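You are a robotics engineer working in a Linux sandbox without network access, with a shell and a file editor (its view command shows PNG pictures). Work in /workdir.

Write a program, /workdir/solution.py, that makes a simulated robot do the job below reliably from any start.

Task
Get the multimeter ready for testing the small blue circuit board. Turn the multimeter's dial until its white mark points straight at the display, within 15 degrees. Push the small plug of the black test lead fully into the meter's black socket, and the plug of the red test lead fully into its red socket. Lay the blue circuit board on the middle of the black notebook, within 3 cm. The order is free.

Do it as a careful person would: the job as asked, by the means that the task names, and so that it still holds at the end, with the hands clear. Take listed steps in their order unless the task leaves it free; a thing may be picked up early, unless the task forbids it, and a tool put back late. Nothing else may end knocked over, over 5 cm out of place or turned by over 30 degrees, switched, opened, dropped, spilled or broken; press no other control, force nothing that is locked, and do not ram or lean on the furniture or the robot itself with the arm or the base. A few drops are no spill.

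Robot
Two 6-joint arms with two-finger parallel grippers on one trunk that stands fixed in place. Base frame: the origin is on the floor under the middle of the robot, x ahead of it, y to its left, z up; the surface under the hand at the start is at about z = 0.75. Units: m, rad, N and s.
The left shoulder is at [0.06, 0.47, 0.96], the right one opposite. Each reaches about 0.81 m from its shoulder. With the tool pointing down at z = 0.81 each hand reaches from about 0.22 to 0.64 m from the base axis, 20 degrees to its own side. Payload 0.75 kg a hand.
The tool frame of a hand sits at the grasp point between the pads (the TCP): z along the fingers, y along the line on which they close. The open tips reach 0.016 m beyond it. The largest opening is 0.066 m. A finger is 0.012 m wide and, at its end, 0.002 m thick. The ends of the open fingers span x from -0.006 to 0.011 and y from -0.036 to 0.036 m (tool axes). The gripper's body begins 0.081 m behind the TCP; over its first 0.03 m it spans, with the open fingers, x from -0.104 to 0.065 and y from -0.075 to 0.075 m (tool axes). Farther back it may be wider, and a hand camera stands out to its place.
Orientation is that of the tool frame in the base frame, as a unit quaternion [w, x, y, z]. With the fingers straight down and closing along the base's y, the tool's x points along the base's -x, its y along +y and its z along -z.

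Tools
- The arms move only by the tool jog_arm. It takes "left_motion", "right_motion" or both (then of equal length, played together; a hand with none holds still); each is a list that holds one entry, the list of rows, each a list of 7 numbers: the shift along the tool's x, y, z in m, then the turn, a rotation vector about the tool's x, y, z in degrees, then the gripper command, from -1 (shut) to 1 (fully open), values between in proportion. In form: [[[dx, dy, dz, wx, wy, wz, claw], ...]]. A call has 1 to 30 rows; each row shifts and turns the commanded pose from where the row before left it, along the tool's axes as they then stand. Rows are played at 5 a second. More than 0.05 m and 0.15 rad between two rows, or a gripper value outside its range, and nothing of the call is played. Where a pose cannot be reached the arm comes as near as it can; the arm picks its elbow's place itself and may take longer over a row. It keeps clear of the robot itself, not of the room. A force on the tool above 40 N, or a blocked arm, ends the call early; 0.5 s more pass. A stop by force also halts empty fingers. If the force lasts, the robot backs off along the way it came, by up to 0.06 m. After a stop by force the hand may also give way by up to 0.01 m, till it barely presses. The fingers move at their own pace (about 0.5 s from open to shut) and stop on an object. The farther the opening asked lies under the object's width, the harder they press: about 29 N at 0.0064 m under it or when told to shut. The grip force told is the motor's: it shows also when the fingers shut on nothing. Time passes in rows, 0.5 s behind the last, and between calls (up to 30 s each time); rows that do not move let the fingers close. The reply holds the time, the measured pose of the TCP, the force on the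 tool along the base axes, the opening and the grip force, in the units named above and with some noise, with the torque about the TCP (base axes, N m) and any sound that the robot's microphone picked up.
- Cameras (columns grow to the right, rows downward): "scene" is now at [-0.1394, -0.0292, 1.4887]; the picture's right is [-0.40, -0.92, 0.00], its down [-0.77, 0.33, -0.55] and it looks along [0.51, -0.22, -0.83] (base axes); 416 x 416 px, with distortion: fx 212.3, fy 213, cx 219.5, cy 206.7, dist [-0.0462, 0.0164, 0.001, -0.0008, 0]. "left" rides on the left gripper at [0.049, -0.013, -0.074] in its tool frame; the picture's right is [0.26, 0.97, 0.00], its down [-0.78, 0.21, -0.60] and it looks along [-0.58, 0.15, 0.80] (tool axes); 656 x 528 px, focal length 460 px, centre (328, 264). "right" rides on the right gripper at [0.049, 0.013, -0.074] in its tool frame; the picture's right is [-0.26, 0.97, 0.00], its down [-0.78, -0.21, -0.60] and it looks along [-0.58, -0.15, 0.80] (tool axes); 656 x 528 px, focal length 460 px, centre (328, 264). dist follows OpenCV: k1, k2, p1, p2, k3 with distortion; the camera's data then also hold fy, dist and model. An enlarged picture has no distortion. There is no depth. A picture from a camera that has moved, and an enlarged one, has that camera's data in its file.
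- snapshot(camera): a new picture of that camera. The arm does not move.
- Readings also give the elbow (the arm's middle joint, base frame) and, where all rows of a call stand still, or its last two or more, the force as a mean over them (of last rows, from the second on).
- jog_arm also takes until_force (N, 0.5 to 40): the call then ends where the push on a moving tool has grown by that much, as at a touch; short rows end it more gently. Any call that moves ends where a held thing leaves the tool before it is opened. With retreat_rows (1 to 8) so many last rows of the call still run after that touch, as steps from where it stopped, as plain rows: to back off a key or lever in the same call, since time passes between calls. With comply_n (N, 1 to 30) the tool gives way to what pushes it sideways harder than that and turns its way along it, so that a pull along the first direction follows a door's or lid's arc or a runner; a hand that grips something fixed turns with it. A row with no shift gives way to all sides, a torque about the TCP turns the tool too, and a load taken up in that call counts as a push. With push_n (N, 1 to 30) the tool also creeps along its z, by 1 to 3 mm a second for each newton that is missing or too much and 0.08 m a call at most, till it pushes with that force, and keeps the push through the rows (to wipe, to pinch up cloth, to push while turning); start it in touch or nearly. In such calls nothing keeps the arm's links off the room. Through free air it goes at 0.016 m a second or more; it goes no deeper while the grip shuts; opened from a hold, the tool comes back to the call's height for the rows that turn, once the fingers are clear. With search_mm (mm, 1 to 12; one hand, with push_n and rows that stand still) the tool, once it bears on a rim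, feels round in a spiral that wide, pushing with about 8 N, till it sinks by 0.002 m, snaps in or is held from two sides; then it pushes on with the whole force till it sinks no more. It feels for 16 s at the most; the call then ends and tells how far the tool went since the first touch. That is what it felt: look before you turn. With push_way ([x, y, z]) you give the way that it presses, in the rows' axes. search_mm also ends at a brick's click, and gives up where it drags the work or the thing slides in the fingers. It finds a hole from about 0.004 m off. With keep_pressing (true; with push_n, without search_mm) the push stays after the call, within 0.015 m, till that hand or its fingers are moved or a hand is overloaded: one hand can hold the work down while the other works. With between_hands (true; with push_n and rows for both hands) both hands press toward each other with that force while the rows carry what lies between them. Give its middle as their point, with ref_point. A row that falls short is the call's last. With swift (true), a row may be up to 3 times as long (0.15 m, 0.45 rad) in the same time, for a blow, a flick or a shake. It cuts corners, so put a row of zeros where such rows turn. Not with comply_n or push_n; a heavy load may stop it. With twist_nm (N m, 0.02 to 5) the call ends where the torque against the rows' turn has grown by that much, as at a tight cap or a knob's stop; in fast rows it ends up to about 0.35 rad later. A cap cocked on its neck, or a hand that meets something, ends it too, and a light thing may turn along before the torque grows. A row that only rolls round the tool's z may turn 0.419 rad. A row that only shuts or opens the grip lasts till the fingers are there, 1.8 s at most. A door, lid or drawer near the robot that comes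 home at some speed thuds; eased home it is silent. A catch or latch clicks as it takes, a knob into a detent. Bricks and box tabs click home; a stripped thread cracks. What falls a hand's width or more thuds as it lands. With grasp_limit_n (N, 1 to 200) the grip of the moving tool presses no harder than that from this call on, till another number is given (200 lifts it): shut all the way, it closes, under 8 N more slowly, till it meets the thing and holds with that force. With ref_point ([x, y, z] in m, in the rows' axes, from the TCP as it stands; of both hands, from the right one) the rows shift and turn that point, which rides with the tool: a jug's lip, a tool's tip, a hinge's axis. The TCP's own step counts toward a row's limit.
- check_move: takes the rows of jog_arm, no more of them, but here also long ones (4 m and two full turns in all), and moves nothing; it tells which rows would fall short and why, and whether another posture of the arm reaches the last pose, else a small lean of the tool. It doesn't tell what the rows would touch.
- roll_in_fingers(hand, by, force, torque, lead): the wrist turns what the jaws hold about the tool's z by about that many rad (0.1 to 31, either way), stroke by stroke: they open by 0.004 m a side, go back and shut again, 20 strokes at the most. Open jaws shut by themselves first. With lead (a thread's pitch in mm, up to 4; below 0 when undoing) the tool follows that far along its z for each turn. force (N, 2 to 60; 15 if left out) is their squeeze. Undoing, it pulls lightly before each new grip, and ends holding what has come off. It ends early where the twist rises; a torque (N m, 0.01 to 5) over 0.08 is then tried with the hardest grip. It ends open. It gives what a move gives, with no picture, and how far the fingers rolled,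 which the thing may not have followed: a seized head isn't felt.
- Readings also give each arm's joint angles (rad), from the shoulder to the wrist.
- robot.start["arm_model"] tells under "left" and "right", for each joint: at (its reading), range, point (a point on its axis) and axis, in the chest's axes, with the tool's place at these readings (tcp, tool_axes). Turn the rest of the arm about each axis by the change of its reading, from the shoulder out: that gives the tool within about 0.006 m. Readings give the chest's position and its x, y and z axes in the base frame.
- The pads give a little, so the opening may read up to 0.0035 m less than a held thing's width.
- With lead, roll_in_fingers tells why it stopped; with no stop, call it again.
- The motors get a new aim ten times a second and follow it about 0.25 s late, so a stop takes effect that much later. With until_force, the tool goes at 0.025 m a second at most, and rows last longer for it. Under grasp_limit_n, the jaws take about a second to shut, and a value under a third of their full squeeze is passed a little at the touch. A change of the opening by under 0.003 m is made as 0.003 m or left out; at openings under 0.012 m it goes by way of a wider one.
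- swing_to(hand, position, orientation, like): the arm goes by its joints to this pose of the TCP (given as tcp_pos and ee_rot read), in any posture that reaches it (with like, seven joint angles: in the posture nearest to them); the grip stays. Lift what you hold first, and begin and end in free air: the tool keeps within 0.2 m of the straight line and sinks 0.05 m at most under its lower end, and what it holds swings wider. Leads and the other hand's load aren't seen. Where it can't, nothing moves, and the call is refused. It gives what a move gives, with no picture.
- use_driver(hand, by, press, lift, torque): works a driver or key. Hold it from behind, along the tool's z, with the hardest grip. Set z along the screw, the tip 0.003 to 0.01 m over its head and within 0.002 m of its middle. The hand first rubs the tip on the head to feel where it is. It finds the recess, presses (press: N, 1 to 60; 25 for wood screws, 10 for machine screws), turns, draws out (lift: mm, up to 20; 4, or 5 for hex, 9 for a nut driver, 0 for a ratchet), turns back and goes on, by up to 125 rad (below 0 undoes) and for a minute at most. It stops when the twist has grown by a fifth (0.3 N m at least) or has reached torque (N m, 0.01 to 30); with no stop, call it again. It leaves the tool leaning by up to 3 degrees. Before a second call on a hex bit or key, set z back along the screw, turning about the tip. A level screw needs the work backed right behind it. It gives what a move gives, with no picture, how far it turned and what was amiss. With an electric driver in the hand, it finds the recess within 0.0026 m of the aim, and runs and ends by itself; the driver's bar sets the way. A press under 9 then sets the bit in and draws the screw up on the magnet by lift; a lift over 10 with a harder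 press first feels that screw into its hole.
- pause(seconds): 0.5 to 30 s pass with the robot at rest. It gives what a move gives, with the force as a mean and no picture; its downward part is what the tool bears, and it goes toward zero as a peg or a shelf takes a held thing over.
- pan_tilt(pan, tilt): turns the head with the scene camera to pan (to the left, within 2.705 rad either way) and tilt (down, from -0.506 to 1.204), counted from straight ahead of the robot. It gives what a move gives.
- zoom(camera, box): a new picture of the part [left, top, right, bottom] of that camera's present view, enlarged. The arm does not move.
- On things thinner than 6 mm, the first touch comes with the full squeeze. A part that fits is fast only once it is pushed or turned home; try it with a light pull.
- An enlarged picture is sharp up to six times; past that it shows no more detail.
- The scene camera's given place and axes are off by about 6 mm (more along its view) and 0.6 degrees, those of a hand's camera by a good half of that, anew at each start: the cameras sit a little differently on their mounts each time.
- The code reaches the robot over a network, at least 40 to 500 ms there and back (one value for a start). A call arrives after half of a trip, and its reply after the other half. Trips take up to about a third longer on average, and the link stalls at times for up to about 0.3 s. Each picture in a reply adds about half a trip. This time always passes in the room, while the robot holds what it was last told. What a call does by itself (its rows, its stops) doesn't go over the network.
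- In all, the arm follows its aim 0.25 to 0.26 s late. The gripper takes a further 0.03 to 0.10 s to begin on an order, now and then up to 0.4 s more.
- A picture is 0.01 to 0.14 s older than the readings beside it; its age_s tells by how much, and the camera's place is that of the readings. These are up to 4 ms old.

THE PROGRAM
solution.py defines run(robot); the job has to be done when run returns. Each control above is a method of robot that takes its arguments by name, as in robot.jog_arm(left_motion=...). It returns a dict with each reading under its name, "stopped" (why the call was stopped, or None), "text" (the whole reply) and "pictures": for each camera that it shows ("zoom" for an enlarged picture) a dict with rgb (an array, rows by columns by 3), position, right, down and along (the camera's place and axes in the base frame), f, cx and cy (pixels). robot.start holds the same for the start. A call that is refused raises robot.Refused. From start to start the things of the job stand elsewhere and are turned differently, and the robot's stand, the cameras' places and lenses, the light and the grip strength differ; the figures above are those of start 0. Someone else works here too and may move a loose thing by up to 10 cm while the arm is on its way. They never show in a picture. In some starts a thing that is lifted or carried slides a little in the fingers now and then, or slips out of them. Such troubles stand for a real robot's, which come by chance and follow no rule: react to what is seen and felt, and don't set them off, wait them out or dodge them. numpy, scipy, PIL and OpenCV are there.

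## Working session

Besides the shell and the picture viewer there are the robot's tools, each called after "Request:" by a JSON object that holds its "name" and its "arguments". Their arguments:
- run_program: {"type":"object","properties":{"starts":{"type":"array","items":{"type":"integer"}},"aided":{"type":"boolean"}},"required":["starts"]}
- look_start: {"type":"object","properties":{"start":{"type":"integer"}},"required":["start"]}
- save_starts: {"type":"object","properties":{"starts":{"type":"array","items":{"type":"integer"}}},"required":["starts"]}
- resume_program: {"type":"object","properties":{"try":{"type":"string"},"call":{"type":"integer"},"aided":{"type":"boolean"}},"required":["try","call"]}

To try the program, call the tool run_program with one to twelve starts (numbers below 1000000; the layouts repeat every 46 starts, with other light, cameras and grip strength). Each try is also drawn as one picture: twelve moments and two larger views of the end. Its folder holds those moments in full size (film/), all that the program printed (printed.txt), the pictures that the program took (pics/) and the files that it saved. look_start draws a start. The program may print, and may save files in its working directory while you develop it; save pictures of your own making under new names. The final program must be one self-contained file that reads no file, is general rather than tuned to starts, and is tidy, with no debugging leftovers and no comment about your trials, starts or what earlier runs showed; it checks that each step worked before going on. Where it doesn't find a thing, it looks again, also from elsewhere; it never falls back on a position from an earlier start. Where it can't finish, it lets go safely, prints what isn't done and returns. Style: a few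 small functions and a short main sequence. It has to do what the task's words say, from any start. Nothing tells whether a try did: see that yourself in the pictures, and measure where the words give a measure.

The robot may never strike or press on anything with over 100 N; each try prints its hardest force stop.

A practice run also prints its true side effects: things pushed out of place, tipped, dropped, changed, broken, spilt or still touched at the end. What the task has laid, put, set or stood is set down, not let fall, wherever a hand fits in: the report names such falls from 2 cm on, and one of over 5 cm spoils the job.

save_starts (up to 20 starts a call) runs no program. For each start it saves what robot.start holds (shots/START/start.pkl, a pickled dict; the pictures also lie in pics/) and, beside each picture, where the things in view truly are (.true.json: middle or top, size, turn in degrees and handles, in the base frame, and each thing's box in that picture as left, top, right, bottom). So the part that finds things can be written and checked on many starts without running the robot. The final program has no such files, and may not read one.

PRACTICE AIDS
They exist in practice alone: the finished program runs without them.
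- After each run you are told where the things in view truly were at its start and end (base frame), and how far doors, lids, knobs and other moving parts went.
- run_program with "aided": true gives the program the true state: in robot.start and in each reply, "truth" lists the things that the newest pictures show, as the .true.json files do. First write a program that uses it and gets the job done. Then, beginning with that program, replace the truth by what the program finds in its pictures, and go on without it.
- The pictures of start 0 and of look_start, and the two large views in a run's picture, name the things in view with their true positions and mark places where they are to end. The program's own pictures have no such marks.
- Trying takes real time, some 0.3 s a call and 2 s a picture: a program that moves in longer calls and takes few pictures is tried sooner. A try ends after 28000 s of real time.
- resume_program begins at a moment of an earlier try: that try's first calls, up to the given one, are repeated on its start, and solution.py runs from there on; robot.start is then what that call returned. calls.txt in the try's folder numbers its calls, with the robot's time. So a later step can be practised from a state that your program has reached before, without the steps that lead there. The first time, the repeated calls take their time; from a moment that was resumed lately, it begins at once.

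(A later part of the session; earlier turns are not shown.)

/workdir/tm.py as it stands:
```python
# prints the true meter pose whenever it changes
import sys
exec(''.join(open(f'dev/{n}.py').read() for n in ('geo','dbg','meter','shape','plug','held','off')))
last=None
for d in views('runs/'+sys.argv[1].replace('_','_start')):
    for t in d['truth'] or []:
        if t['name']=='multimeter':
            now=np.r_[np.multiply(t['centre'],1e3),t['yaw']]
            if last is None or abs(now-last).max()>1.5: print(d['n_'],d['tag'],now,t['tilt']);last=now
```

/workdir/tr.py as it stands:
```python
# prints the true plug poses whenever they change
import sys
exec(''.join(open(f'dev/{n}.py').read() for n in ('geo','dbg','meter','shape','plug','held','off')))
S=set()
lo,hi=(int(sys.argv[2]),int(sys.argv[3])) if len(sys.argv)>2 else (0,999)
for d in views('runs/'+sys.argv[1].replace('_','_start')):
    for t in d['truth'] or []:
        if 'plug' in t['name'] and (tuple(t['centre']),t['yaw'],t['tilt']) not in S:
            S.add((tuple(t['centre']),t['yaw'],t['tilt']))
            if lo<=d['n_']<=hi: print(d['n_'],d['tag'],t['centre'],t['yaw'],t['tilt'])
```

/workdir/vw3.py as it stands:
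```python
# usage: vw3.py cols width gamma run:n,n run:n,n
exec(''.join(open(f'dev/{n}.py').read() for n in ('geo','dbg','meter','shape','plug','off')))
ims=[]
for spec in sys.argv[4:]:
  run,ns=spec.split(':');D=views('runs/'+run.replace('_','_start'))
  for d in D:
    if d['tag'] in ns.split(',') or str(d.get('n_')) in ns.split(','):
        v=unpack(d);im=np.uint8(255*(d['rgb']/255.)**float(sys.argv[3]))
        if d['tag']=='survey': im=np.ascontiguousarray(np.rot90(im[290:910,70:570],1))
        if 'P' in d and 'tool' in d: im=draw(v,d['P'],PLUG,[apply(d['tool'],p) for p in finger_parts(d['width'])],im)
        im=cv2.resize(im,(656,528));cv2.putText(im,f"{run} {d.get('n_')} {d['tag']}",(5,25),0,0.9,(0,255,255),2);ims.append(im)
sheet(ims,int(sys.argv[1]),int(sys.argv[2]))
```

```bash
cd /workdir && python3 tm.py 062_73; grep -v -E '^(offsets|mount|   glide|   nudge)' runs/062_start73/log.txt | cut -c1-150 | head -120
```

```text
2 sight [422. -28. 763. -81.] 0
46 laid [467. -69. 763. -10.] 0
  travel left 0.81 [ 250.  320. 1000.] yaw 135.0 z [ 0. -0. -1.]
  travel right 0.81 [ 250. -320. 1000.] yaw -135.0 z [ 0.  0. -1.]
keep 1 survey
meter 0.58 [422.4 -17.4 776. ] yaw -80.0 z [0. 0. 1.] [(array([0.42, 0.29]), array([0.89, 0.58]))]
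  travel right 0.81 [387.  -11.3 861.8] yaw 123.0 z [ 0.264  0.33  -0.906]
sight 49 [414.3 -31.9 776.3] yaw -83.4 z [ 0.034 -0.013  0.999]
keep 2 sight
  travel right 0.81 [445.  -48.8 860.6] yaw -19.0 z [ 0.109  0.136 -0.985]
sight 54 [422.6 -27.8 776.4] yaw -80.6 z [-0.002 -0.004  1.   ]
keep 3 sight
  travel right 0.81 [397.6 -34.7 864. ] yaw -128.7 z [-0.055 -0.068 -0.996]
sight 54 [413.4 -25.9 775.3] yaw -77.4 z [ 0.021 -0.01   1.   ]
keep 4 sight
  travel right 0.81 [372.5 -66.  837.7] yaw -128.7 z [ 0.264  0.33  -0.906]
sight 51 [415.5 -32.5 775.1] yaw -79.9 z [-0.009  0.011  1.   ]
keep 5 sight
  travel right 0.81 [394.7 -14.4 843.5] yaw 123.0 z [ 0.264  0.33  -0.906]
sight 48 [417.1 -25.9 776.3] yaw -80.2 z [0.    0.001 1.   ]
keep 6 sight
mark 181 0.53
  travel right 0.84 [415.7 -27.6 822.1] yaw -78.9 z [ 0.087  0.108 -0.99 ]
sight 41 [419.4 -27.6 776.1] yaw -80.3 z [-0.004  0.003  1.   ]
keep 7 sight
dial shut None [417.6 -29.8 797. ] yaw -78.8 z [ 0.089  0.104 -0.991] [ -9.8 -10.    4.7] [0.23, -0.18, -0.05] 0.0058 26.8 []
HEARD ['heard: click, click']
dial turned None [415.7 -29.1 796. ] yaw -170.0 z [ 0.085  0.104 -0.991] [-2.5 -0.9 15.8] [0.2, -0.11, 0.01] 0.0058 26.8 ['heard: click, click']
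  travel right 0.84 [401.3 -40.2 845.7] yaw -129.1 z [-0.055 -0.068 -0.996]
sight 54 [418.2 -27.1 776.1] yaw -80.0 z [0.002 0.001 1.   ]
keep 8 sight
mark 90 0.77
  travel right 0.81 [ 250. -320. 1000.] yaw -135.0 z [ 0.  0. -1.]
keep 9 survey
board 0.58 [ 325.5 -118.5  750. ] yaw 30.0 z [0. 0. 1.]
notebook 0.9 [ 610. -102.  750.] yaw 92.0 z [0. 0. 1.]
  travel right 0.81 [ 317.4 -117.2  832.6] yaw -127.1 z [-0.206 -0.273 -0.94 ]
see board 0.73 [ 321.3 -127.6  750. ] yaw -158.0 z [0. 0. 1.]
keep 10 board
PLAN leads 2 0.009 True -0.016
  travel right 0.81 [ 250. -320. 1000.] yaw -135.0 z [ 0.  0. -1.]
keep 11 survey
guess 0.78 [248.2  37.  750. ] yaw -40.0 z [0. 0. 1.]
  travel left 0.81 [381.8 -32.1 861.1] yaw -126.0 z [ 0.247 -0.343 -0.906]
sight 53 [421.5 -31.5 781.7] yaw -83.9 z [-0.021 -0.006  1.   ]
keep 12 sight
  travel left 0.81 [443.4   2.8 860.1] yaw 16.1 z [ 0.102 -0.141 -0.985]
sight 53 [419.3 -23.2 774.8] yaw -82.8 z [ 0.009 -0.005  1.   ]
keep 13 sight
  travel left 0.81 [403.6  37.7 840.7] yaw 68.2 z [ 0.247 -0.343 -0.906]
sight 45 [413.1 -20.4 773.8] yaw -81.8 z [ 0.007 -0.007  1.   ]
keep 14 sight
  travel left 0.81 [381.6  10.  852.6] yaw 125.8 z [ 0.102 -0.141 -0.985]
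sight 52 [414.6 -29.9 775.7] yaw -81.4 z [0.013 0.002 1.   ]
keep 15 sight
  travel left 0.81 [240.6  29.2 814.4] yaw 168.6 z [-0.035  0.08  -0.996]
see plug red 1.39 [242.2  28.1 752.3] yaw -41.6 z [ 0.053 -0.05   0.997] 0
keep 16 plug
  travel left 0.81 [ 250.  320. 1000.] yaw 135.0 z [ 0. -0. -1.]
keep 17 survey
guess 0.75 [ 285.9 -191.2  750. ] yaw -80.0 z [0. 0. 1.]
  travel right 0.81 [ 291.4 -176.8  814.1] yaw -129.1 z [-0.216 -0.266 -0.94 ]
see plug black 1.75 [ 284.5 -199.9  751.8] yaw -87.8 z [ 0.012 -0.007  1.   ] -1
keep 18 plug
  travel right 0.81 [ 250. -320. 1000.] yaw -135.0 z [ 0.  0. -1.]
  travel left 0.81 [216.9  49.8 901.1] yaw 112.4 z [-0.033  0.081 -0.996]
see plug red 1.24 [243.2  29.8 752.1] yaw -41.5 z [ 0.039 -0.075  0.996] 2
see plug red 1.24 [243.1  29.9 752.4] yaw -41.6 z [ 0.039 -0.075  0.996] 2
see plug red 0.48 [239.8  17.9 755.1] yaw -42.0 z [ 0.666  0.746 -0.022] -91
see plug red 1.32 [243.7  28.9 767.2] yaw -41.1 z [ 0.077 -0.09  -0.993] 179
keep 19 plug
PLAN red 1.39 right flip 180 tilt 2 swing 90
  travel left 0.81 [ 250.  320. 1000.] yaw 135.0 z [ 0. -0. -1.]
  travel right 0.81 [245.5  27.5 807.8] yaw -41.6 z [-0.085  0.075 -0.994]
see plug red 1.41 [245.5  29.1 751.8] yaw -39.8 z [ 0.056 -0.068  0.996] 1
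keep 20 plug
see plug red 1.7 [245.5  29.1 751.2] yaw -39.6 z [ 0.064 -0.078  0.995] 1
keep 21 plug
plug shut None [244.8  29.  773.8] yaw -39.4 z [-0.103  0.09  -0.991] [0.6 3.2 4.6] [-0.15, -0.05, 0.08] 0.0088 27.5 []
see held 1.48 [ 0.3 -0.8  0.2  0.7 -2.3 -6. ] 0.0088
keep 22 held
  travel right 0.81 [386.8 -33.8 827.6] yaw 98.3 z [ 0.011 -0.074 -0.997]
see held 1.52 [ 0.9 -0.   0.3  0.1 -1.9 -6.5] 0.0085
keep 23 held
sight 27 [417.4 -24.  775.8] yaw -80.0 z [ 0.008 -0.011  1.   ]
keep 24 sight
see held 1.52 [-0.2  0.3 -0.2  0.1  0.3 -6.9] 0.0081
keep 25 held
glimpse 13 27 [ 0.1  0.   0.1  0.  -0.1  0. ]
keep 26 sight
  over [-0.3 -1.4 10.2 -0.   0.2 -0.1]
see held 1.63 [ 0.2  0.  -0.3 -0.3 -1.2 -7.7] 0.0083
keep 27 held
glimpse 17 28 [ 0.5 -1.3 -0.  -0.1 -0.1 -0. ]
keep 28 sight
  over [ 2.8 -1.8  7.5 -0.  -1.7 -0.4]
  press 6 [0.1 0.1 1.5] [-1.6 -3.   9.2] False
HEARD ['heard: snap']
  press 10 [-0.  -0.1  0.8] [ 7.6  9.1 15.4] True
PUSH right 0.039 10 True
  travel right 0.81 [387.3 -25.4 851.1] yaw 122.9 z [ 0.105  0.138 -0.985]
sight 36 [417.8 -25.3 776.2] yaw -79.7 z [ 0.005 -0.002  1.   ]
keep 29 sight
SEATED red 1.56 [ 0.  -0.1  0.7 -0.3  0.8 -7.7]
keep 30 seated
  travel right 0.81 [ 290.1 -185.6  814.1] yaw -129.8 z [-0.219 -0.263 -0.94 ]
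see plug black 1.83 [ 284.6 -200.1  752.2] yaw -88.0 z [ 0.009 -0.008  1.   ] -1
keep 31 plug
PLAN black 0.34 right flip 180 tilt 12 swing 15
  travel right 0.81 [ 284.9 -208.   807.1] yaw -88.0 z [-0.007  0.216 -0.976]
see plug black 1.82 [ 286.  -202.6  751.8] yaw -88.3 z [-0.002  0.003  1.   ] 0
keep 32 plug
see plug black 2.16 [ 286.1 -202.9  751.9] yaw -88.3 z [-0.005  0.004  1.   ] 0
keep 33 plug
plug shut None [ 285.2 -203.2  774.8] yaw -88.2 z [-0.007  0.205 -0.979] [-5.1 -6.8  3.4] [0.05, -0.06, -0.02] 0.0077 27.0 []
see held 1.53 [ 0.  -0.4 -0.1  0.2  0.1  0.1] 0.0077
keep 34 held
  travel right 0.81 [387.8 -48.4 827.9] yaw -154.7 z [ 0.181  0.09  -0.979]
see held 1.12 [-0.2  0.  -0.1  0.2  0.2  0.2] 0.0077
keep 35 held
sight 14 [417.7 -27.6 776.1] yaw -79.9 z [0.004 0.016 1.   ]
keep 36 sight
```

```bash
cd /workdir && grep -v -E '^(offsets|mount|   glide|   nudge)' runs/062_start73/log.txt | cut -c1-150 | sed -n '140,200p'; grep -n -i -E 'someone|moved|disturb' runs/062_start73/printed.txt runs/062_start73/calls.txt | head; python3 vw3.py 3 560 0.6 062_73:41,42,43,44,45,46,47,48
```

```text
keep 42 seated
  travel right 0.81 [ 250. -320. 1000.] yaw -135.0 z [ 0.  0. -1.]
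keep 43 survey
board 0.6 [ 325.5 -118.5  750. ] yaw 30.0 z [0. 0. 1.]
notebook 0.9 [ 610. -102.  750.] yaw 92.0 z [0. 0. 1.]
  travel right 0.81 [ 317.4 -117.2  832.6] yaw -127.1 z [-0.206 -0.273 -0.94 ]
see board 0.75 [ 321.3 -128.3  750. ] yaw -158.0 z [0. 0. 1.]
keep 44 board
PLAN leads 2 0.009 False -0.004
PLAN board right 0.057 0.062 [ 319.9 -128.   767.5] yaw 169.0 z [ 0.254 -0.049 -0.966] [ 599.4 -116.   780.5] yaw -146.7 z [ 0.492  0.322 -0.809]
  travel right 0.81 [ 319.9 -128.   797.5] yaw 169.0 z [ 0.254 -0.049 -0.966]
see board 0.62 [ 320.6 -129.   750. ] yaw -158.0 z [0. 0. 1.]
keep 45 board
board shut None [ 320.  -129.6  766. ] yaw 169.4 z [ 0.257 -0.053 -0.965] [-0.9 -2.1  5.3] [0.25, -0.14, 0.1] 0.0311 26.9 []
  travel right 0.81 [ 599.4 -116.   802.5] yaw -146.7 z [ 0.492  0.322 -0.809]
board laid None [ 600.9 -115.7  780.5] yaw -146.8 z [ 0.497  0.325 -0.805] [-9.7 -6.7  6.2] [-0.15, 0.38, -0.04] 0.0311 27.0 []
keep 46 laid
  travel right 0.81 [ 250. -320. 1000.] yaw -135.0 z [ 0.  0. -1.]
keep 47 survey
board 0.78 [628.5 -93.  750. ] yaw 30.0 z [0. 0. 1.]
notebook 0.76 [ 613. -102.  750.] yaw 92.0 z [0. 0. 1.]
  travel right 0.81 [399.9 -38.5 845.7] yaw -128.9 z [-0.055 -0.068 -0.996]
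sight 0 [417.9 -25.8 776.2] yaw -79.2 z [ 0.003 -0.004  1.   ]
keep 48 sight
TROUBLE the multimeter is not where it was seen 
  travel right 0.81 [ 250. -320. 1000.] yaw -135.0 z [ 0.  0. -1.]
keep 49 survey
meter 0.47 [469.3 -62.  776. ] yaw -10.0 z [0. 0. 1.] [(array([0.42, 0.29]), array([0.9 , 0.58]))]
  travel right 0.81 [437.8 -84.8 837.7] yaw -135.1 z [ 0.123  0.123 -0.985]
sight 46 [465.5 -71.5 776.1] yaw -8.5 z [0.001 0.001 1.   ]
keep 50 sight
mark 91 0.9
  travel right 0.81 [ 440.4 -103.8  847.4] yaw -136.8 z [ 0.127  0.119 -0.985]
sight 43 [465.4 -71.4 776.1] yaw -8.5 z [ 0.001 -0.001  1.   ]
keep 51 sight
SEATED red 1.67 [ 0.1  0.   0.5  0.   1.  -8.4]
keep 52 seated
  travel right 0.81 [ 440.3 -103.7  847.4] yaw -136.8 z [ 0.127  0.119 -0.985]
sight 42 [465.4 -71.6 776. ] yaw -8.5 z [ 0.002 -0.001  1.   ]
keep 53 sight
SEATED black 1.57 [-0.2 -0.2  0.2 -0.1 -0.1 -0.3]
keep 54 seated
  travel right 0.81 [ 250. -320. 1000.] yaw -135.0 z [ 0.  0. -1.]
keep 55 survey
board 0.77 [628.5 -93.  750. ] yaw 30.0 z [0. 0. 1.]
notebook 0.76 [ 613. -102.  750.] yaw 92.0 z [0. 0. 1.]
  travel right 0.81 [438.4 -65.3 843.5] yaw 116.2 z [ 0.302  0.296 -0.906]
sight 38 [465.  -69.6 776.4] yaw -8.5 z [0.005 0.001 1.   ]
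keep 56 sight
mark 91 0.49
  travel right 0.81 [ 250. -320. 1000.] yaw -135.0 z [ 0.  0. -1.]
```

View /workdir/pics/m.png

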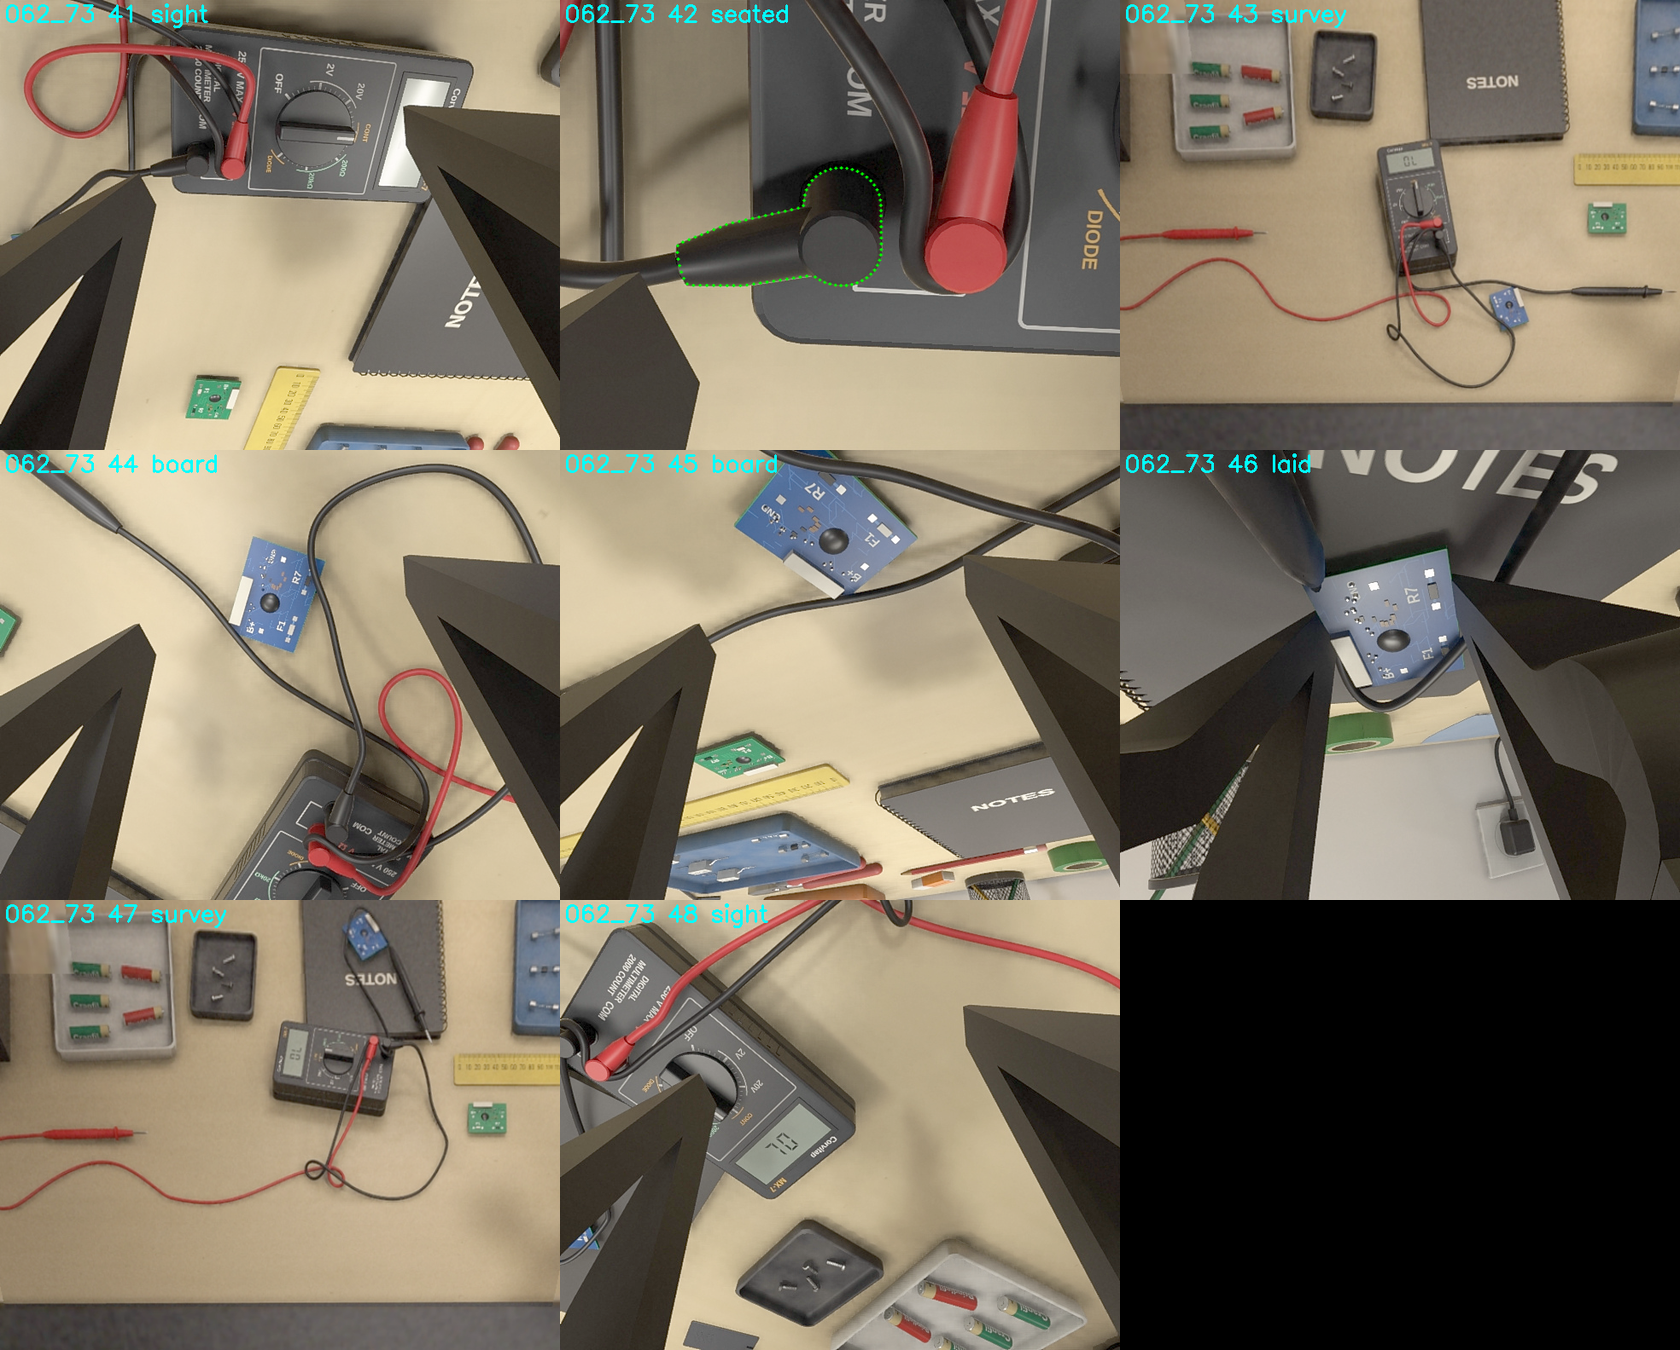

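```bash
cd /workdir && grep -v -E '^(offsets|mount|   glide|   nudge|  travel|sight)' runs/062_start54/log.txt | cut -c1-120 | awk '/PLAN red/{f=1} f' | grep -v -E '^keep [0-9]+ (held|sight|plug)' | head -150; python3 tr.py 062_54 | tail -70 | awk '{printf "%s | ", $0} END{print ""}'
```

```text
PLAN red 0.27 left flip 0 tilt 2 swing 0
see plug red 1.7 [256.1  84.3 751. ] yaw 156.1 z [-0.014 -0.009  1.   ] -1
see plug red 1.98 [255.7  84.3 750.7] yaw 156.1 z [-0.013 -0.009  1.   ] -1
plug shut None [253.2  84.1 772.8] yaw -24.0 z [-0.027  0.008 -1.   ] [-0.7 -0.6  3.9] [-0.03, -0.12, 0.0] 0.0077 32.9 [
see held 1.73 [-0.5 -0.2  0.1 -0.4 -0.1  0.8] 0.0077
see held 1.6 [-0.1 -0.   0.1 -0.4  0.1  0.3] 0.0077
see held 1.51 [ 0.1  0.  -0.1 -0.2 -0.   0.7] 0.0077
glimpse 18 27 [-0.7  0.4 -0.2  0.2  0.1  0. ]
  over [-0.7 -2.3 11.8 -0.2  0.2  0.2]
see held 1.63 [-0.1 -0.1  0.2 -0.5 -0.1  0.7] 0.0077
glimpse 18 26 [-0.   0.2 -0.   0.   0.1 -0. ]
  over [ 0.  -1.8  4.5 -0.2 -0.2  0.3]
  press 6 [-0.1 -0.3  2.2] [-3.9  6.6  7.8] False
  press 10 [-0.  -0.2  2.1] [ 0.3  1.1 11.5] False
  press 14 [ 0.  -0.3  1.9] [ 11.3 -12.2  17.6] False
  press 18 [-0.3 -0.4  1.9] [ 3.4 -0.7 18.5] False
  press 22 [-0.3 -0.1  1.7] [  9.9 -10.3  22.2] False
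  press 26 [-0.9  0.3  0.2] [ 7.9 -8.5 24.1] False
  press 30 [-1.   0.5 -3.6] [ 4.3 -6.9 23.6] False
PUSH left 0.074 30 False
glimpse 22 28 [ 2.3  1.   0.5  0.  -0.1  1.3]
see held 1.5 [-1.2  0.1  5.7  0.2  2.5  3.6] 0.0077
glimpse 22 27 [ 0.3  0.  -0.6 -0.1  0.   0.1]
  over [-0.4  0.9 17.5 -0.3  1.8 -1.6]
STOPOVER
plug stood None [368.4 178.7 767.6] yaw 30.3 z [-0.06  -0.034 -0.998] [ 3.  -2.2 12.2] [0.48, 0.39, -0.01] 0.0077 33.3 [
keep 47 stood
keep 48 stood
see plug red 1.43 [367.4 180.6 751.4] yaw -146.2 z [-0.011  0.013  1.   ] 1
PLAN red 0.24 left flip 180 tilt 12 swing -15
see plug red 1.77 [367.5 177.5 751.3] yaw -146.0 z [-0.005  0.027  1.   ] 1
see plug red 2.07 [367.5 177.8 751.4] yaw -146.0 z [-0.004  0.027  1.   ] 1
plug shut None [366.5 178.3 772.8] yaw -146.1 z [ 0.157  0.108 -0.982] [-3.2  2.4  3.7] [0.22, 0.12, 0.11] 0.0077 33.2 [
see held 1.78 [ 0.1  0.3  0.1  0.6  0.1 -0.2] 0.0077
see held 1.68 [0.3 0.1 0.5 0.7 0.5 0.3] 0.0077
see held 1.46 [-0.2 -0.  -0.   0.6  0.5  0.2] 0.0077
glimpse 19 28 [ 0.3  0.2  0.2  0.  -0.   0. ]
  over [ 0.6 -0.8 10.4 -0.2  0.5  0. ]
see held 1.73 [ 0.2  0.1  0.2  0.9 -0.   0.1] 0.0077
glimpse 15 24 [-0.2 -0.  -0.2  0.1  0.  -0. ]
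  over [ 1.4 -0.4  6.  -0.2  0.3  0. ]
  press 6 [0.  0.1 2.5] [ 6.4 -8.2 12.3] False
  press 10 [-0.2 -0.   2.5] [ 1.6 -0.5 15.5] False
  press 14 [-0.3  0.4  2.6] [ 1.2 -1.6 17.6] False
HEARD ['heard: snap']
  press 18 [-0.7  0.6  1.5] [ 3.2 -2.5 18.1] True
PUSH left 0.115 18 True
HEARD ['heard: pop']
SEATED red 0.21 [ 0.1 -0.3  0.4 -0.1 -0.1 -9.3]
keep 60 seated
SEATED red 0.13 [  0.    0.1  -0.    0.1  -0.  -17.9]
keep 62 seated
SEATED red 0.26 [-0.1 -0.3  0.7  0.   0.1 -5.3]
keep 64 seated
see plug red 1.24 [372.6 102.4 777.7] yaw -164.3 z [-0.028  0.002  1.   ] 1
see plug red 1.25 [372.7 102.4 777.8] yaw -164.4 z [-0.031  0.001  1.   ] 1
see plug red 0.4 [377.   94.1 784.6] yaw -166.0 z [-0.234  0.957 -0.17 ] 100
see plug red 1.18 [371.2 101.4 794.3] yaw -168.5 z [ 0.236  0.212 -0.948] 171
PLAN red 0.45 left flip 0 tilt 2 swing 0
see plug red 1.64 [376.8 105.9 778.4] yaw -165.1 z [-0.042 -0.006  0.999] 0
see plug red 2.01 [376.7 106.  777.9] yaw -165.1 z [-0.04  -0.005  0.999] 0
plug shut None [373.1 105.5 798.9] yaw 14.5 z [ 0.003  0.004 -1.   ] [-1.6  1.3  4.3] [-0.04, -0.12, -0.01] 0.0077 33.5 
see held 1.43 [ 0.9 -0.4 -0.1 -1.  -0.6  1.5] 0.0077
see held 1.57 [ 0.1  0.1 -0.1 -0.7  0.   1.5] 0.0077
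see held 1.5 [ 0.  -0.  -0.1 -0.7  0.   1.9] 0.0077
glimpse 17 27 [-0.3  0.2 -0.2  0.1 -0.1 -0.1]
  over [ 0.3 -3.4 11.5 -0.3 -0.  -0. ]
see held 1.67 [-0.1 -0.1  0.1 -0.9  0.1  2. ] 0.0077
glimpse 16 21 [ 0.2  0.1 -0.2  0.   0.1  0. ]
  over [-0.4 -1.1  5.6  0.1  0.1  0.7]
  press 6 [ 1.5 -1.6  2.3] [ 1.8 -2.   9.9] False
  press 10 [ 1.4 -1.6  2. ] [ 3.5 -3.5 13.7] False
  press 14 [ 1.1 -1.5  1.9] [ 5.4 -6.  15.7] False
HEARD ['heard: snap']
  press 18 [ 1.1 -1.5  1.2] [  8.8 -11.7  20. ] True
PUSH left 0.078 18 True
HEARD ['heard: pop']
glimpse 18 27 [ 0.6 -0.6  0.2  0.1 -0.  -0.1]
see held 1.64 [ 0.2  0.3  0.   0.1 -0.1  2.5] 0.0077
glimpse 18 27 [ 0.1  0.1 -0.1 -0.   0.1  0. ]
  over [-1.1  0.2 13.6  0.2  0.4  0.1]
see held 1.56 [-0.5 -0.3  0.6 -0.6  0.4  2.6] 0.0077
glimpse 16 20 [-0.1  0.1  0.  -0.   0.   0.1]
  over [-1.8 -2.   6.5 -0.6  0.6 -0.3]
  press 6 [ 0.6 -0.   2.5] [-0.7  1.5 11.3] False
  press 10 [0.5 0.  2.4] [ 5.8 -6.1 15.5] False
  press 14 [ 0.5 -0.   2.3] [ 11.  -12.2  19.8] False
  press 18 [-0.3  0.3  1.1] [-5.6  9.2 17.3] False
  press 22 [-0.1  0.5  0.9] [ 0.8 -5.7 23.3] False
HEARD ['heard: snap']
  press 26 [ 0.5  0.2 -1.8] [-0.5 -4.3 22.3] True
PUSH left 0.077 26 True
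HEARD ['heard: pop']
glimpse 20 27 [1.8 1.3 0.2 0.1 0.  1.1]
see held 1.59 [ 0.3  0.2  3.   0.2  0.4 10.4] 0.0077
glimpse 21 27 [ 0.3  0.2 -0.4 -0.1  0.  -0. ]
  over [ 0.7 -1.  13.1 -1.1 -0.4 -1.5]
STOPOVER
plug stood None [390.2 158.2 769.4] yaw 30.3 z [-0.029 -0.024 -0.999] [-4.5  6.   7.8] [-0.24, -0.23, 0.09] 0.0077 32.7 
keep 84 stood
keep 85 stood
see plug red 1.52 [387.4 159.5 751.8] yaw -140.5 z [0.009 0.146 0.989] 6
PLAN red 0.23 left flip 180 tilt 12 swing -15
see plug red 1.8 [388.5 156.4 752.2] yaw -140.3 z [0.015 0.155 0.988] 6
see plug red 2.04 [388.3 156.3 752.1] yaw -140.2 z [0.013 0.153 0.988] 6
plug shut None [389.5 157.6 773.4] yaw -140.2 z [ 0.075  0.067 -0.995] [-4.6  5.7  3.7] [0.38, 0.17, 0.06] 0.0077 32.9 [
see held 1.73 [ 0.   0.3  0.4  0.7  0.3 -0.1] 0.0077
see held 1.73 [0.4 0.1 0.5 0.6 0.3 0.1] 0.0077
see held 1.53 [-0.  -0.1  0.1  0.2  0.3 -0.1] 0.0077
glimpse 20 29 [ 0.2 -0.1 -0.1  0.   0.   0.1]
  over [ 0.5  0.3 11.2 -0.1  0.2 -0.1]
see held 1.7 [ 0.1  0.   0.1  0.4 -0.1 -0. ] 0.0077
glimpse 16 26 [-0.2 -0.  -0.1 -0.   0.  -0. ]
  over [ 0.5  0.2  5.9 -0.2  0.2 -0.2]
  press 6 [ 0.2 -0.7  2.1] [ 3.3 -4.3 12.6] False
  press 10 [-0.3 -0.8  2. ] [ 2.1  0.3 13.8] False
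HEARD ['heard: snap']
  press 14 [-0.2 -0.5  1.1] [  6.9 -10.7  17. ] True
PUSH left 0.118 14 True
HEARD ['heard: pop']
SEATED red 0.22 [-0.2  0.1 -0.  -0.  -0.1  4.6]
keep 97 seated
SEATED red 0.17 [ 0.  -0.1 -0.  -0.   0.1 10.8]
keep 99 seated
SEATED red 0.04 [ 0.1 -0.1 -0.2  0.2 -0.  -1.7]
keep 101 seated
see plug red 1.38 [390.7  85.1 781.2] yaw 172.2 z [-0.106  0.557  0.824] 33
PLAN red 0.74 left flip 180 tilt 12 swing 0
see plug red 1.65 [387.6  86.  779.8] yaw 171.5 z [-0.101  0.573  0.813] 33
see plug red 2.04 [387.8  86.1 779. ] yaw 171.6 z [-0.099  0.57   0.816] 33
plug shut None [384.6  89.4 802.4] yaw 171.9 z [ 0.415 -0.07  -0.907] [-1.3  0.8 -6.2] [0.11, -0.02, -0.02] 0.0076 32.7 
see held 1.59 [-1.3  0.9 -0.3  2.7 -2.7  3.3] 0.0076
see held 1.32 [-0.  -0.1  0.   2.2  0.2  2.9] 0.0076
see held 1.23 [-0.2  0.4 -0.1  3.6  0.4  1.8] 0.0076
glimpse 18 29 [-0.  -0.7 -0.1 -0.1 -0.1  0.1]
  over [ 0.8 -0.6  8.7  0.1 -0.  -0.2]
see held 1.48 [ 0.4 -0.3  0.3  2.4 -0.4  2.7] 0.0076
glimpse 18 29 [-0.  -0.1 -0.1 -0.  -0.1  0. ]
  over [ 1.2 -1.2  5.6  0.2 -0.4 -0.2]
  press 6 [-0.8 -0.4  1.9] [ 0.3  2.4 10.4] False
  press 10 [-1.3 -0.1  1.4] [ 7.6 -9.2 15.5] False
HEARD ['heard: snap']
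  press 14 [-2.   0.2  0.4] [ 5.2 -6.2 18.1] True
PUSH left 0.121 14 True
SEATED red 1.58 [-0.1 -0.2  0.9  0.1  0.6  2.4]
keep 114 seated
keep 115 survey
board 0.83 [591.    7.5 750. ] yaw 140.0 z [0. 0. 1.]
notebook 0.88 [583.   6. 750.] yaw 92.0 z [0. 0. 1.]
mark 269 0.01
2 sight [0.384, -0.009, 0.757] 13.0 9 | 3 sight [0.246, 0.084, 0.758] -26.0 0 | 8 sight [0.384, -0.009, 0.757] 12.0 10 | 12 laid [0.384, -0.009, 0.757] 12.0 12 | 15 plug [0.246, 0.084, 0.757] -26.0 0 | 25 held [0.381, -0.004, 0.775] 12.0 11 | 26 held [0.397, 0.059, 0.805] 110.0 1 | 28 held [0.402, 0.07, 0.795] 113.0 1 | 30 held [0.402, 0.069, 0.789] 113.0 1 | 31 sight [0.402, 0.07, 0.789] 113.0 1 | 32 sight [0.403, 0.069, 0.784] 114.0 0 | 37 held [0.242, 0.09, 0.783] -27.0 1 | 38 held [0.361, 0.08, 0.819] -8.0 1 | 39 sight [0.361, 0.079, 0.819] -8.0 1 | 40 held [0.382, 0.079, 0.796] -8.0 1 | 41 sight [0.382, 0.079, 0.795] -8.0 1 | 42 held [0.381, 0.079, 0.788] -8.0 1 | 44 sight [0.402, 0.073, 0.784] 115.0 0 | 44 sight [0.379, 0.08, 0.8] -5.0 1 | 46 sight [0.38, 0.079, 0.801] -5.0 1 | 47 stood [0.363, 0.173, 0.758] 32.0 0 | 48 stood [0.362, 0.173, 0.758] 32.0 2 | 52 held [0.358, 0.178, 0.783] 32.0 1 | 53 held [0.384, 0.087, 0.816] -21.0 1 | 54 sight [0.384, 0.086, 0.816] -21.0 1 | 55 held [0.381, 0.083, 0.794] -22.0 0 | 56 sight [0.381, 0.083, 0.793] -22.0 0 | 57 held [0.381, 0.083, 0.789] -22.0 0 | 59 sight [0.402, 0.074, 0.784] 115.0 0 | 59 sight [0.367, 0.099, 0.783] 13.0 2 | 69 held [0.362, 0.105, 0.806] 13.0 2 | 70 held [0.363, 0.083, 0.818] -5.0 1 | 71 sight [0.363, 0.082, 0.818] -5.0 1 | 72 held [0.38, 0.084, 0.795] -5.0 1 | 74 held [0.38, 0.082, 0.789] -5.0 1 | 75 sight [0.38, 0.082, 0.789] -4.0 1 | 76 sight [0.403, 0.074, 0.784] 115.0 0 | 76 sight [0.381, 0.082, 0.796] -5.0 0 | 78 sight [0.381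, 0.081, 0.797] -5.0 0 | 79 held [0.382, 0.083, 0.789] -5.0 1 | 81 sight [0.401, 0.077, 0.784] 116.0 0 | 81 sight [0.38, 0.083, 0.797] 3.0 1 | 82 held [0.378, 0.085, 0.796] 3.0 1 | 83 sight [0.378, 0.084, 0.796] 3.0 1 | 84 stood [0.383, 0.151, 0.758] 38.0 1 | 85 stood [0.383, 0.152, 0.759] 38.0 9 | 89 held [0.381, 0.153, 0.782] 37.0 6 | 90 held [0.382, 0.09, 0.819] -20.0 0 | 91 sight [0.382, 0.089, 0.819] -20.0 0 | 92 held [0.38, 0.085, 0.795] -20.0 0 | 93 sight [0.38, 0.085, 0.794] -20.0 0 | 94 held [0.38, 0.085, 0.789] -20.0 0 | 95 sight [0.38, 0.086, 0.789] -20.0 0 | 96 sight [0.383, 0.088, 0.783] -10.0 35 | 106 held [0.403, 0.078, 0.784] 116.0 0 | 106 held [0.383, 0.089, 0.807] -7.0 10 | 107 held [0.381, 0.069, 0.818] -2.0 3 | 109 held [0.381, 0.086, 0.792] -3.0 2 | 111 held [0.381, 0.086, 0.789] -3.0 2 | 113 sight [0.403, 0.079, 0.784] 116.0 0 | 113 sight [0.381, 0.086, 0.784] -3.0 0 | 
```

```bash
cd /workdir && grep -c "pop" runs/0[4-6]*/log.txt | grep -v ':0'; echo; grep -l "heard: snap\|PUSH" runs/0[4-6]*/log.txt | wc -l; grep -n -B8 -A6 "heard: pop" runs/062_start54/log.txt | cut -c1-170 | grep -v -E 'keep|sight' | head -70
```

```text
runs/041_start4/log.txt:1
runs/049_start56/log.txt:1
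runs/052_start78/log.txt:2
runs/062_start54/log.txt:4

52
258-   nudge [-0.4 -0.3  0.5] [-0.5  0.5 -0.5] [-0.9  2.7 10.9  4.1 -7.7 -2.9]
259-   nudge [ 0.5 -0.5 -2. ] [0.1 0.2 1.9] [ -1.    6.8  10.4   5.4 -10.8  -0.9]
260-  press 6 [0.  0.1 2.5] [ 6.4 -8.2 12.3] False
261-  press 10 [-0.2 -0.   2.5] [ 1.6 -0.5 15.5] False
262-  press 14 [-0.3  0.4  2.6] [ 1.2 -1.6 17.6] False
263-HEARD ['heard: snap']
264-  press 18 [-0.7  0.6  1.5] [ 3.2 -2.5 18.1] True
265-PUSH left 0.115 18 True
266:HEARD ['heard: pop']
267-   glide [ 0.8 -2.9  1.3] [  0.1 -34.5  15.9   6.1  -2.7  -2.8]
268-  travel left 0.84 [364.6  59.8 849.2] yaw -176.9 z [-0.054  0.069 -0.996]
271-SEATED red 0.21 [ 0.1 -0.3  0.4 -0.1 -0.1 -9.3]
--
322-   nudge [ 0.6 -0.2  0.1] [-0.5  0.1 -0.2] [ -0.9   0.1  14.8  -0.6 -16.5  -3.9]
323-   nudge [ 0.5 -0.1 -2.3] [ 1.9 -2.   2.2] [-1.9  4.  15.8  2.6 -9.1 -9.1]
324-  press 6 [ 1.5 -1.6  2.3] [ 1.8 -2.   9.9] False
325-  press 10 [ 1.4 -1.6  2. ] [ 3.5 -3.5 13.7] False
326-  press 14 [ 1.1 -1.5  1.9] [ 5.4 -6.  15.7] False
327-HEARD ['heard: snap']
328-  press 18 [ 1.1 -1.5  1.2] [  8.8 -11.7  20. ] True
329-PUSH left 0.078 18 True
330:HEARD ['heard: pop']
331-   glide [-0.2 -0.2 -0.4] [  1.2 -39.8   8.3   2.2 -11.7  -4.2]
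332-glimpse 18 27 [ 0.6 -0.6  0.2  0.1 -0.  -0.1]
334-see held 1.64 [ 0.2  0.3  0.   0.1 -0.1  2.5] 0.0077
336-glimpse 18 27 [ 0.1  0.1 -0.1 -0.   0.1  0. ]
--
351-  press 6 [ 0.6 -0.   2.5] [-0.7  1.5 11.3] False
352-  press 10 [0.5 0.  2.4] [ 5.8 -6.1 15.5] False
353-  press 14 [ 0.5 -0.   2.3] [ 11.  -12.2  19.8] False
354-  press 18 [-0.3  0.3  1.1] [-5.6  9.2 17.3] False
355-  press 22 [-0.1  0.5  0.9] [ 0.8 -5.7 23.3] False
356-HEARD ['heard: snap']
357-  press 26 [ 0.5  0.2 -1.8] [-0.5 -4.3 22.3] True
358-PUSH left 0.077 26 True
359:HEARD ['heard: pop']
360-   glide [ 0.6 -1.2  0.5] [  0.3 -35.9   8.1   6.1  -9.   -6.7]
361-glimpse 20 27 [1.8 1.3 0.2 0.1 0.  1.1]
363-   nudge [-2.   0.2 -0.2] [ 0.1 -2.   0.8] [ -0.3 -34.6   9.2   6.5 -10.6  -9. ]
364-   nudge [-0.1  2.  -0.8] [-0.7 -0.4 -1.1] [  0.3  -1.2  12.6   1.3 -13.7  -4.7]
365-see held 1.59 [ 0.3  0.2  3.   0.2  0.4 10.4] 0.0077
--
411-   nudge [ 0.5  0.  -2.4] [-0.4  0.4 -0.4] [ -0.1   3.6  13.2   5.4 -14.6 -10.4]
412-   nudge [ 0.4 -0.4  0.4] [-0.2 -0.1 -0.5] [  0.1   3.1  13.6   2.9 -15.1  -3.4]
413-   nudge [ 0.2  0.1 -2. ] [ 0.4 -0.6  1.3] [  0.5   5.7  13.8   1.5 -14.2  -5.4]
414-  press 6 [ 0.2 -0.7  2.1] [ 3.3 -4.3 12.6] False
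415-  press 10 [-0.3 -0.8  2. ] [ 2.1  0.3 13.8] False
416-HEARD ['heard: snap']
417-  press 14 [-0.2 -0.5  1.1] [  6.9 -10.7  17. ] True
418-PUSH left 0.118 14 True
419:HEARD ['heard: pop']
420-   glide [ 1.2 -2.4  1.2] [  0.4 -35.1  20.4   3.3  -8.8  -3. ]
421-  travel left 0.84 [361.4  72.1 850.1] yaw -122.1 z [ 0.107 -0.137 -0.985]
424-SEATED red 0.22 [-0.2  0.1 -0.  -0.  -0.1  4.6]
```

```bash
cd /workdir && grep -n -i "pop\|snap" runs/062_start54/calls.txt | cut -c1-200 | head -20; sed -n '150,156p' runs/062_start54/calls.txt | cut -c1-250
```

```text
4:4 8.1 s snapshot
10:10 15.1 s snapshot
12:12 20.1 s snapshot
15:15 28.1 s snapshot
17:17 32.4 s snapshot
19:19 37.7 s snapshot
21:21 43.3 s snapshot
34:34 67.7 s snapshot
37:37 74.6 s snapshot
42:42 80.7 s snapshot
44:44 84.1 s snapshot
56:56 105.5 s snapshot
63:63 118.7 s snapshot
68:68 121.0 s snapshot
76:76 134.1 s snapshot
82:82 142.8 s snapshot
85:85 151.3 s snapshot
87:87 155.2 s snapshot
89:89 158.6 s snapshot
114:114 219.1 s snapshot
150 277.8 s jog_arm
151 277.9 s zoom
152 282.8 s jog_arm
153 282.9 s zoom
154 284.4 s snapshot
155 286.5 s jog_arm
156 288.1 s jog_arm
```

```bash
cd /workdir && for r in 041_start4 049_start56 052_start78; do echo == $r; grep -B7 -A3 "pop" runs/$r/log.txt | cut -c1-200 | grep -v -E '^keep|^sight'; done; echo; grep -h -E "^  press.*True" runs/0[56]*/log.txt | sed 's/[][]/ /g' | awk '{print $5}' | sort -n | tr '\n' ' '
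```

```text
== 041_start4
   nudge [ 0.9 -0.3 -2.5] [-0.6  0.7  0.8] [ -2.5   6.5   1.2  26.9   3.9 -10.2]
  press 6 [-0.7  0.5  1.6] [-0.2  1.5 11.3] False
HEARD ['heard: snap']
  press 10 [-0.6  0.5  0.5] [ 2.7 10.8 16. ] True
PUSH right 0.063 10 True
HEARD ['heard: pop']
see held 1.57 [ 0.5 -0.   0.6 -0.8 -2.1  0.3] 0.0078
glimpse 27 21 [ 0.1 -0.7 -0.  -0.   0.   0.1]
== 049_start56
  press 6 [-0.6 -0.5  1.1] [-2.4 -1.6  8.3] False
  press 10 [-0.6 -1.1  0.8] [13.6 16.2 12.6] False
HEARD ['heard: snap']
  press 14 [-0.8 -1.3  0.8] [ 5.7  5.2 14.1] True
PUSH right 0.064 14 True
HEARD ['heard: pop']
   glide [-0.7 -0.5 -2. ] [  3.3 -26.2  -5.7  -1.1   3.9  -0.3]
see held 1.31 [-0.9 -0.3  0.6 -0.3 -0.5  2.1] 0.0072
== 052_start78
  over [ 1.1 -0.2 14.3  0.2 -0.6 -0.3]
STOPOVER [330. 200. 750.] yaw -120.0 z [0. 0. 1.]
  travel left 0.84 [329.7 197.9 788.7] yaw 60.0 z [-0.097 -0.168 -0.981]
STOP left [0.3 1.5 4.4] 0.213 stopped in row 7 (left hand): the force on the tool passed its limit at 48 N (the readings are from after the stop); the commanded pose is now the measured one
TROUBLE the left arm was stopped: stopped in row 7 (left hand): the force on the tool passed its limit at 48 N (the readings are from after the stop); the commanded pose is now the measured one 
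  travel left 0.81 [272.2 -58.1 785.8] yaw 33.0 z [ 0.017  0.012 -1.   ]
HEARD ['heard: pop']
   glide [ 6.1 -7.1 22.9] [  6.3  51.1   5.   13.5 -10.9  -2.4]
HEARD ['heard: snap']
HEARD ['heard: pop']
   glide [-2.  -0.8 -4.5] [  -1.8   26.6 -118.4   18.1  114.3  -20.6]
SWING left [  -3.   27. -118.   16.  122.  -16.] [ -2.  -5. -19.   3.  -2.  -2.] None
  travel left 0.81 [ 250.  320. 1000.] yaw 135.0 z [ 0. -0. -1.]

-3. -1.8 -1.1 -0.8 -0.8 -0.7 -0.5 -0.4 -0.3 -0.3 -0.2 -0.2 -0.1 -0.1 -0. -0. 0.2 0.2 0.2 0.2 0.3 0.3 0.3 0.3 0.3 0.4 0.4 0.4 0.4 0.4 0.5 0.5 0.6 0.8 0.8 0.8 0.8 0.9 0.9 1. 1.1 1.2 1.2 1.4 1.4 1.5 1.5 1.6 
```

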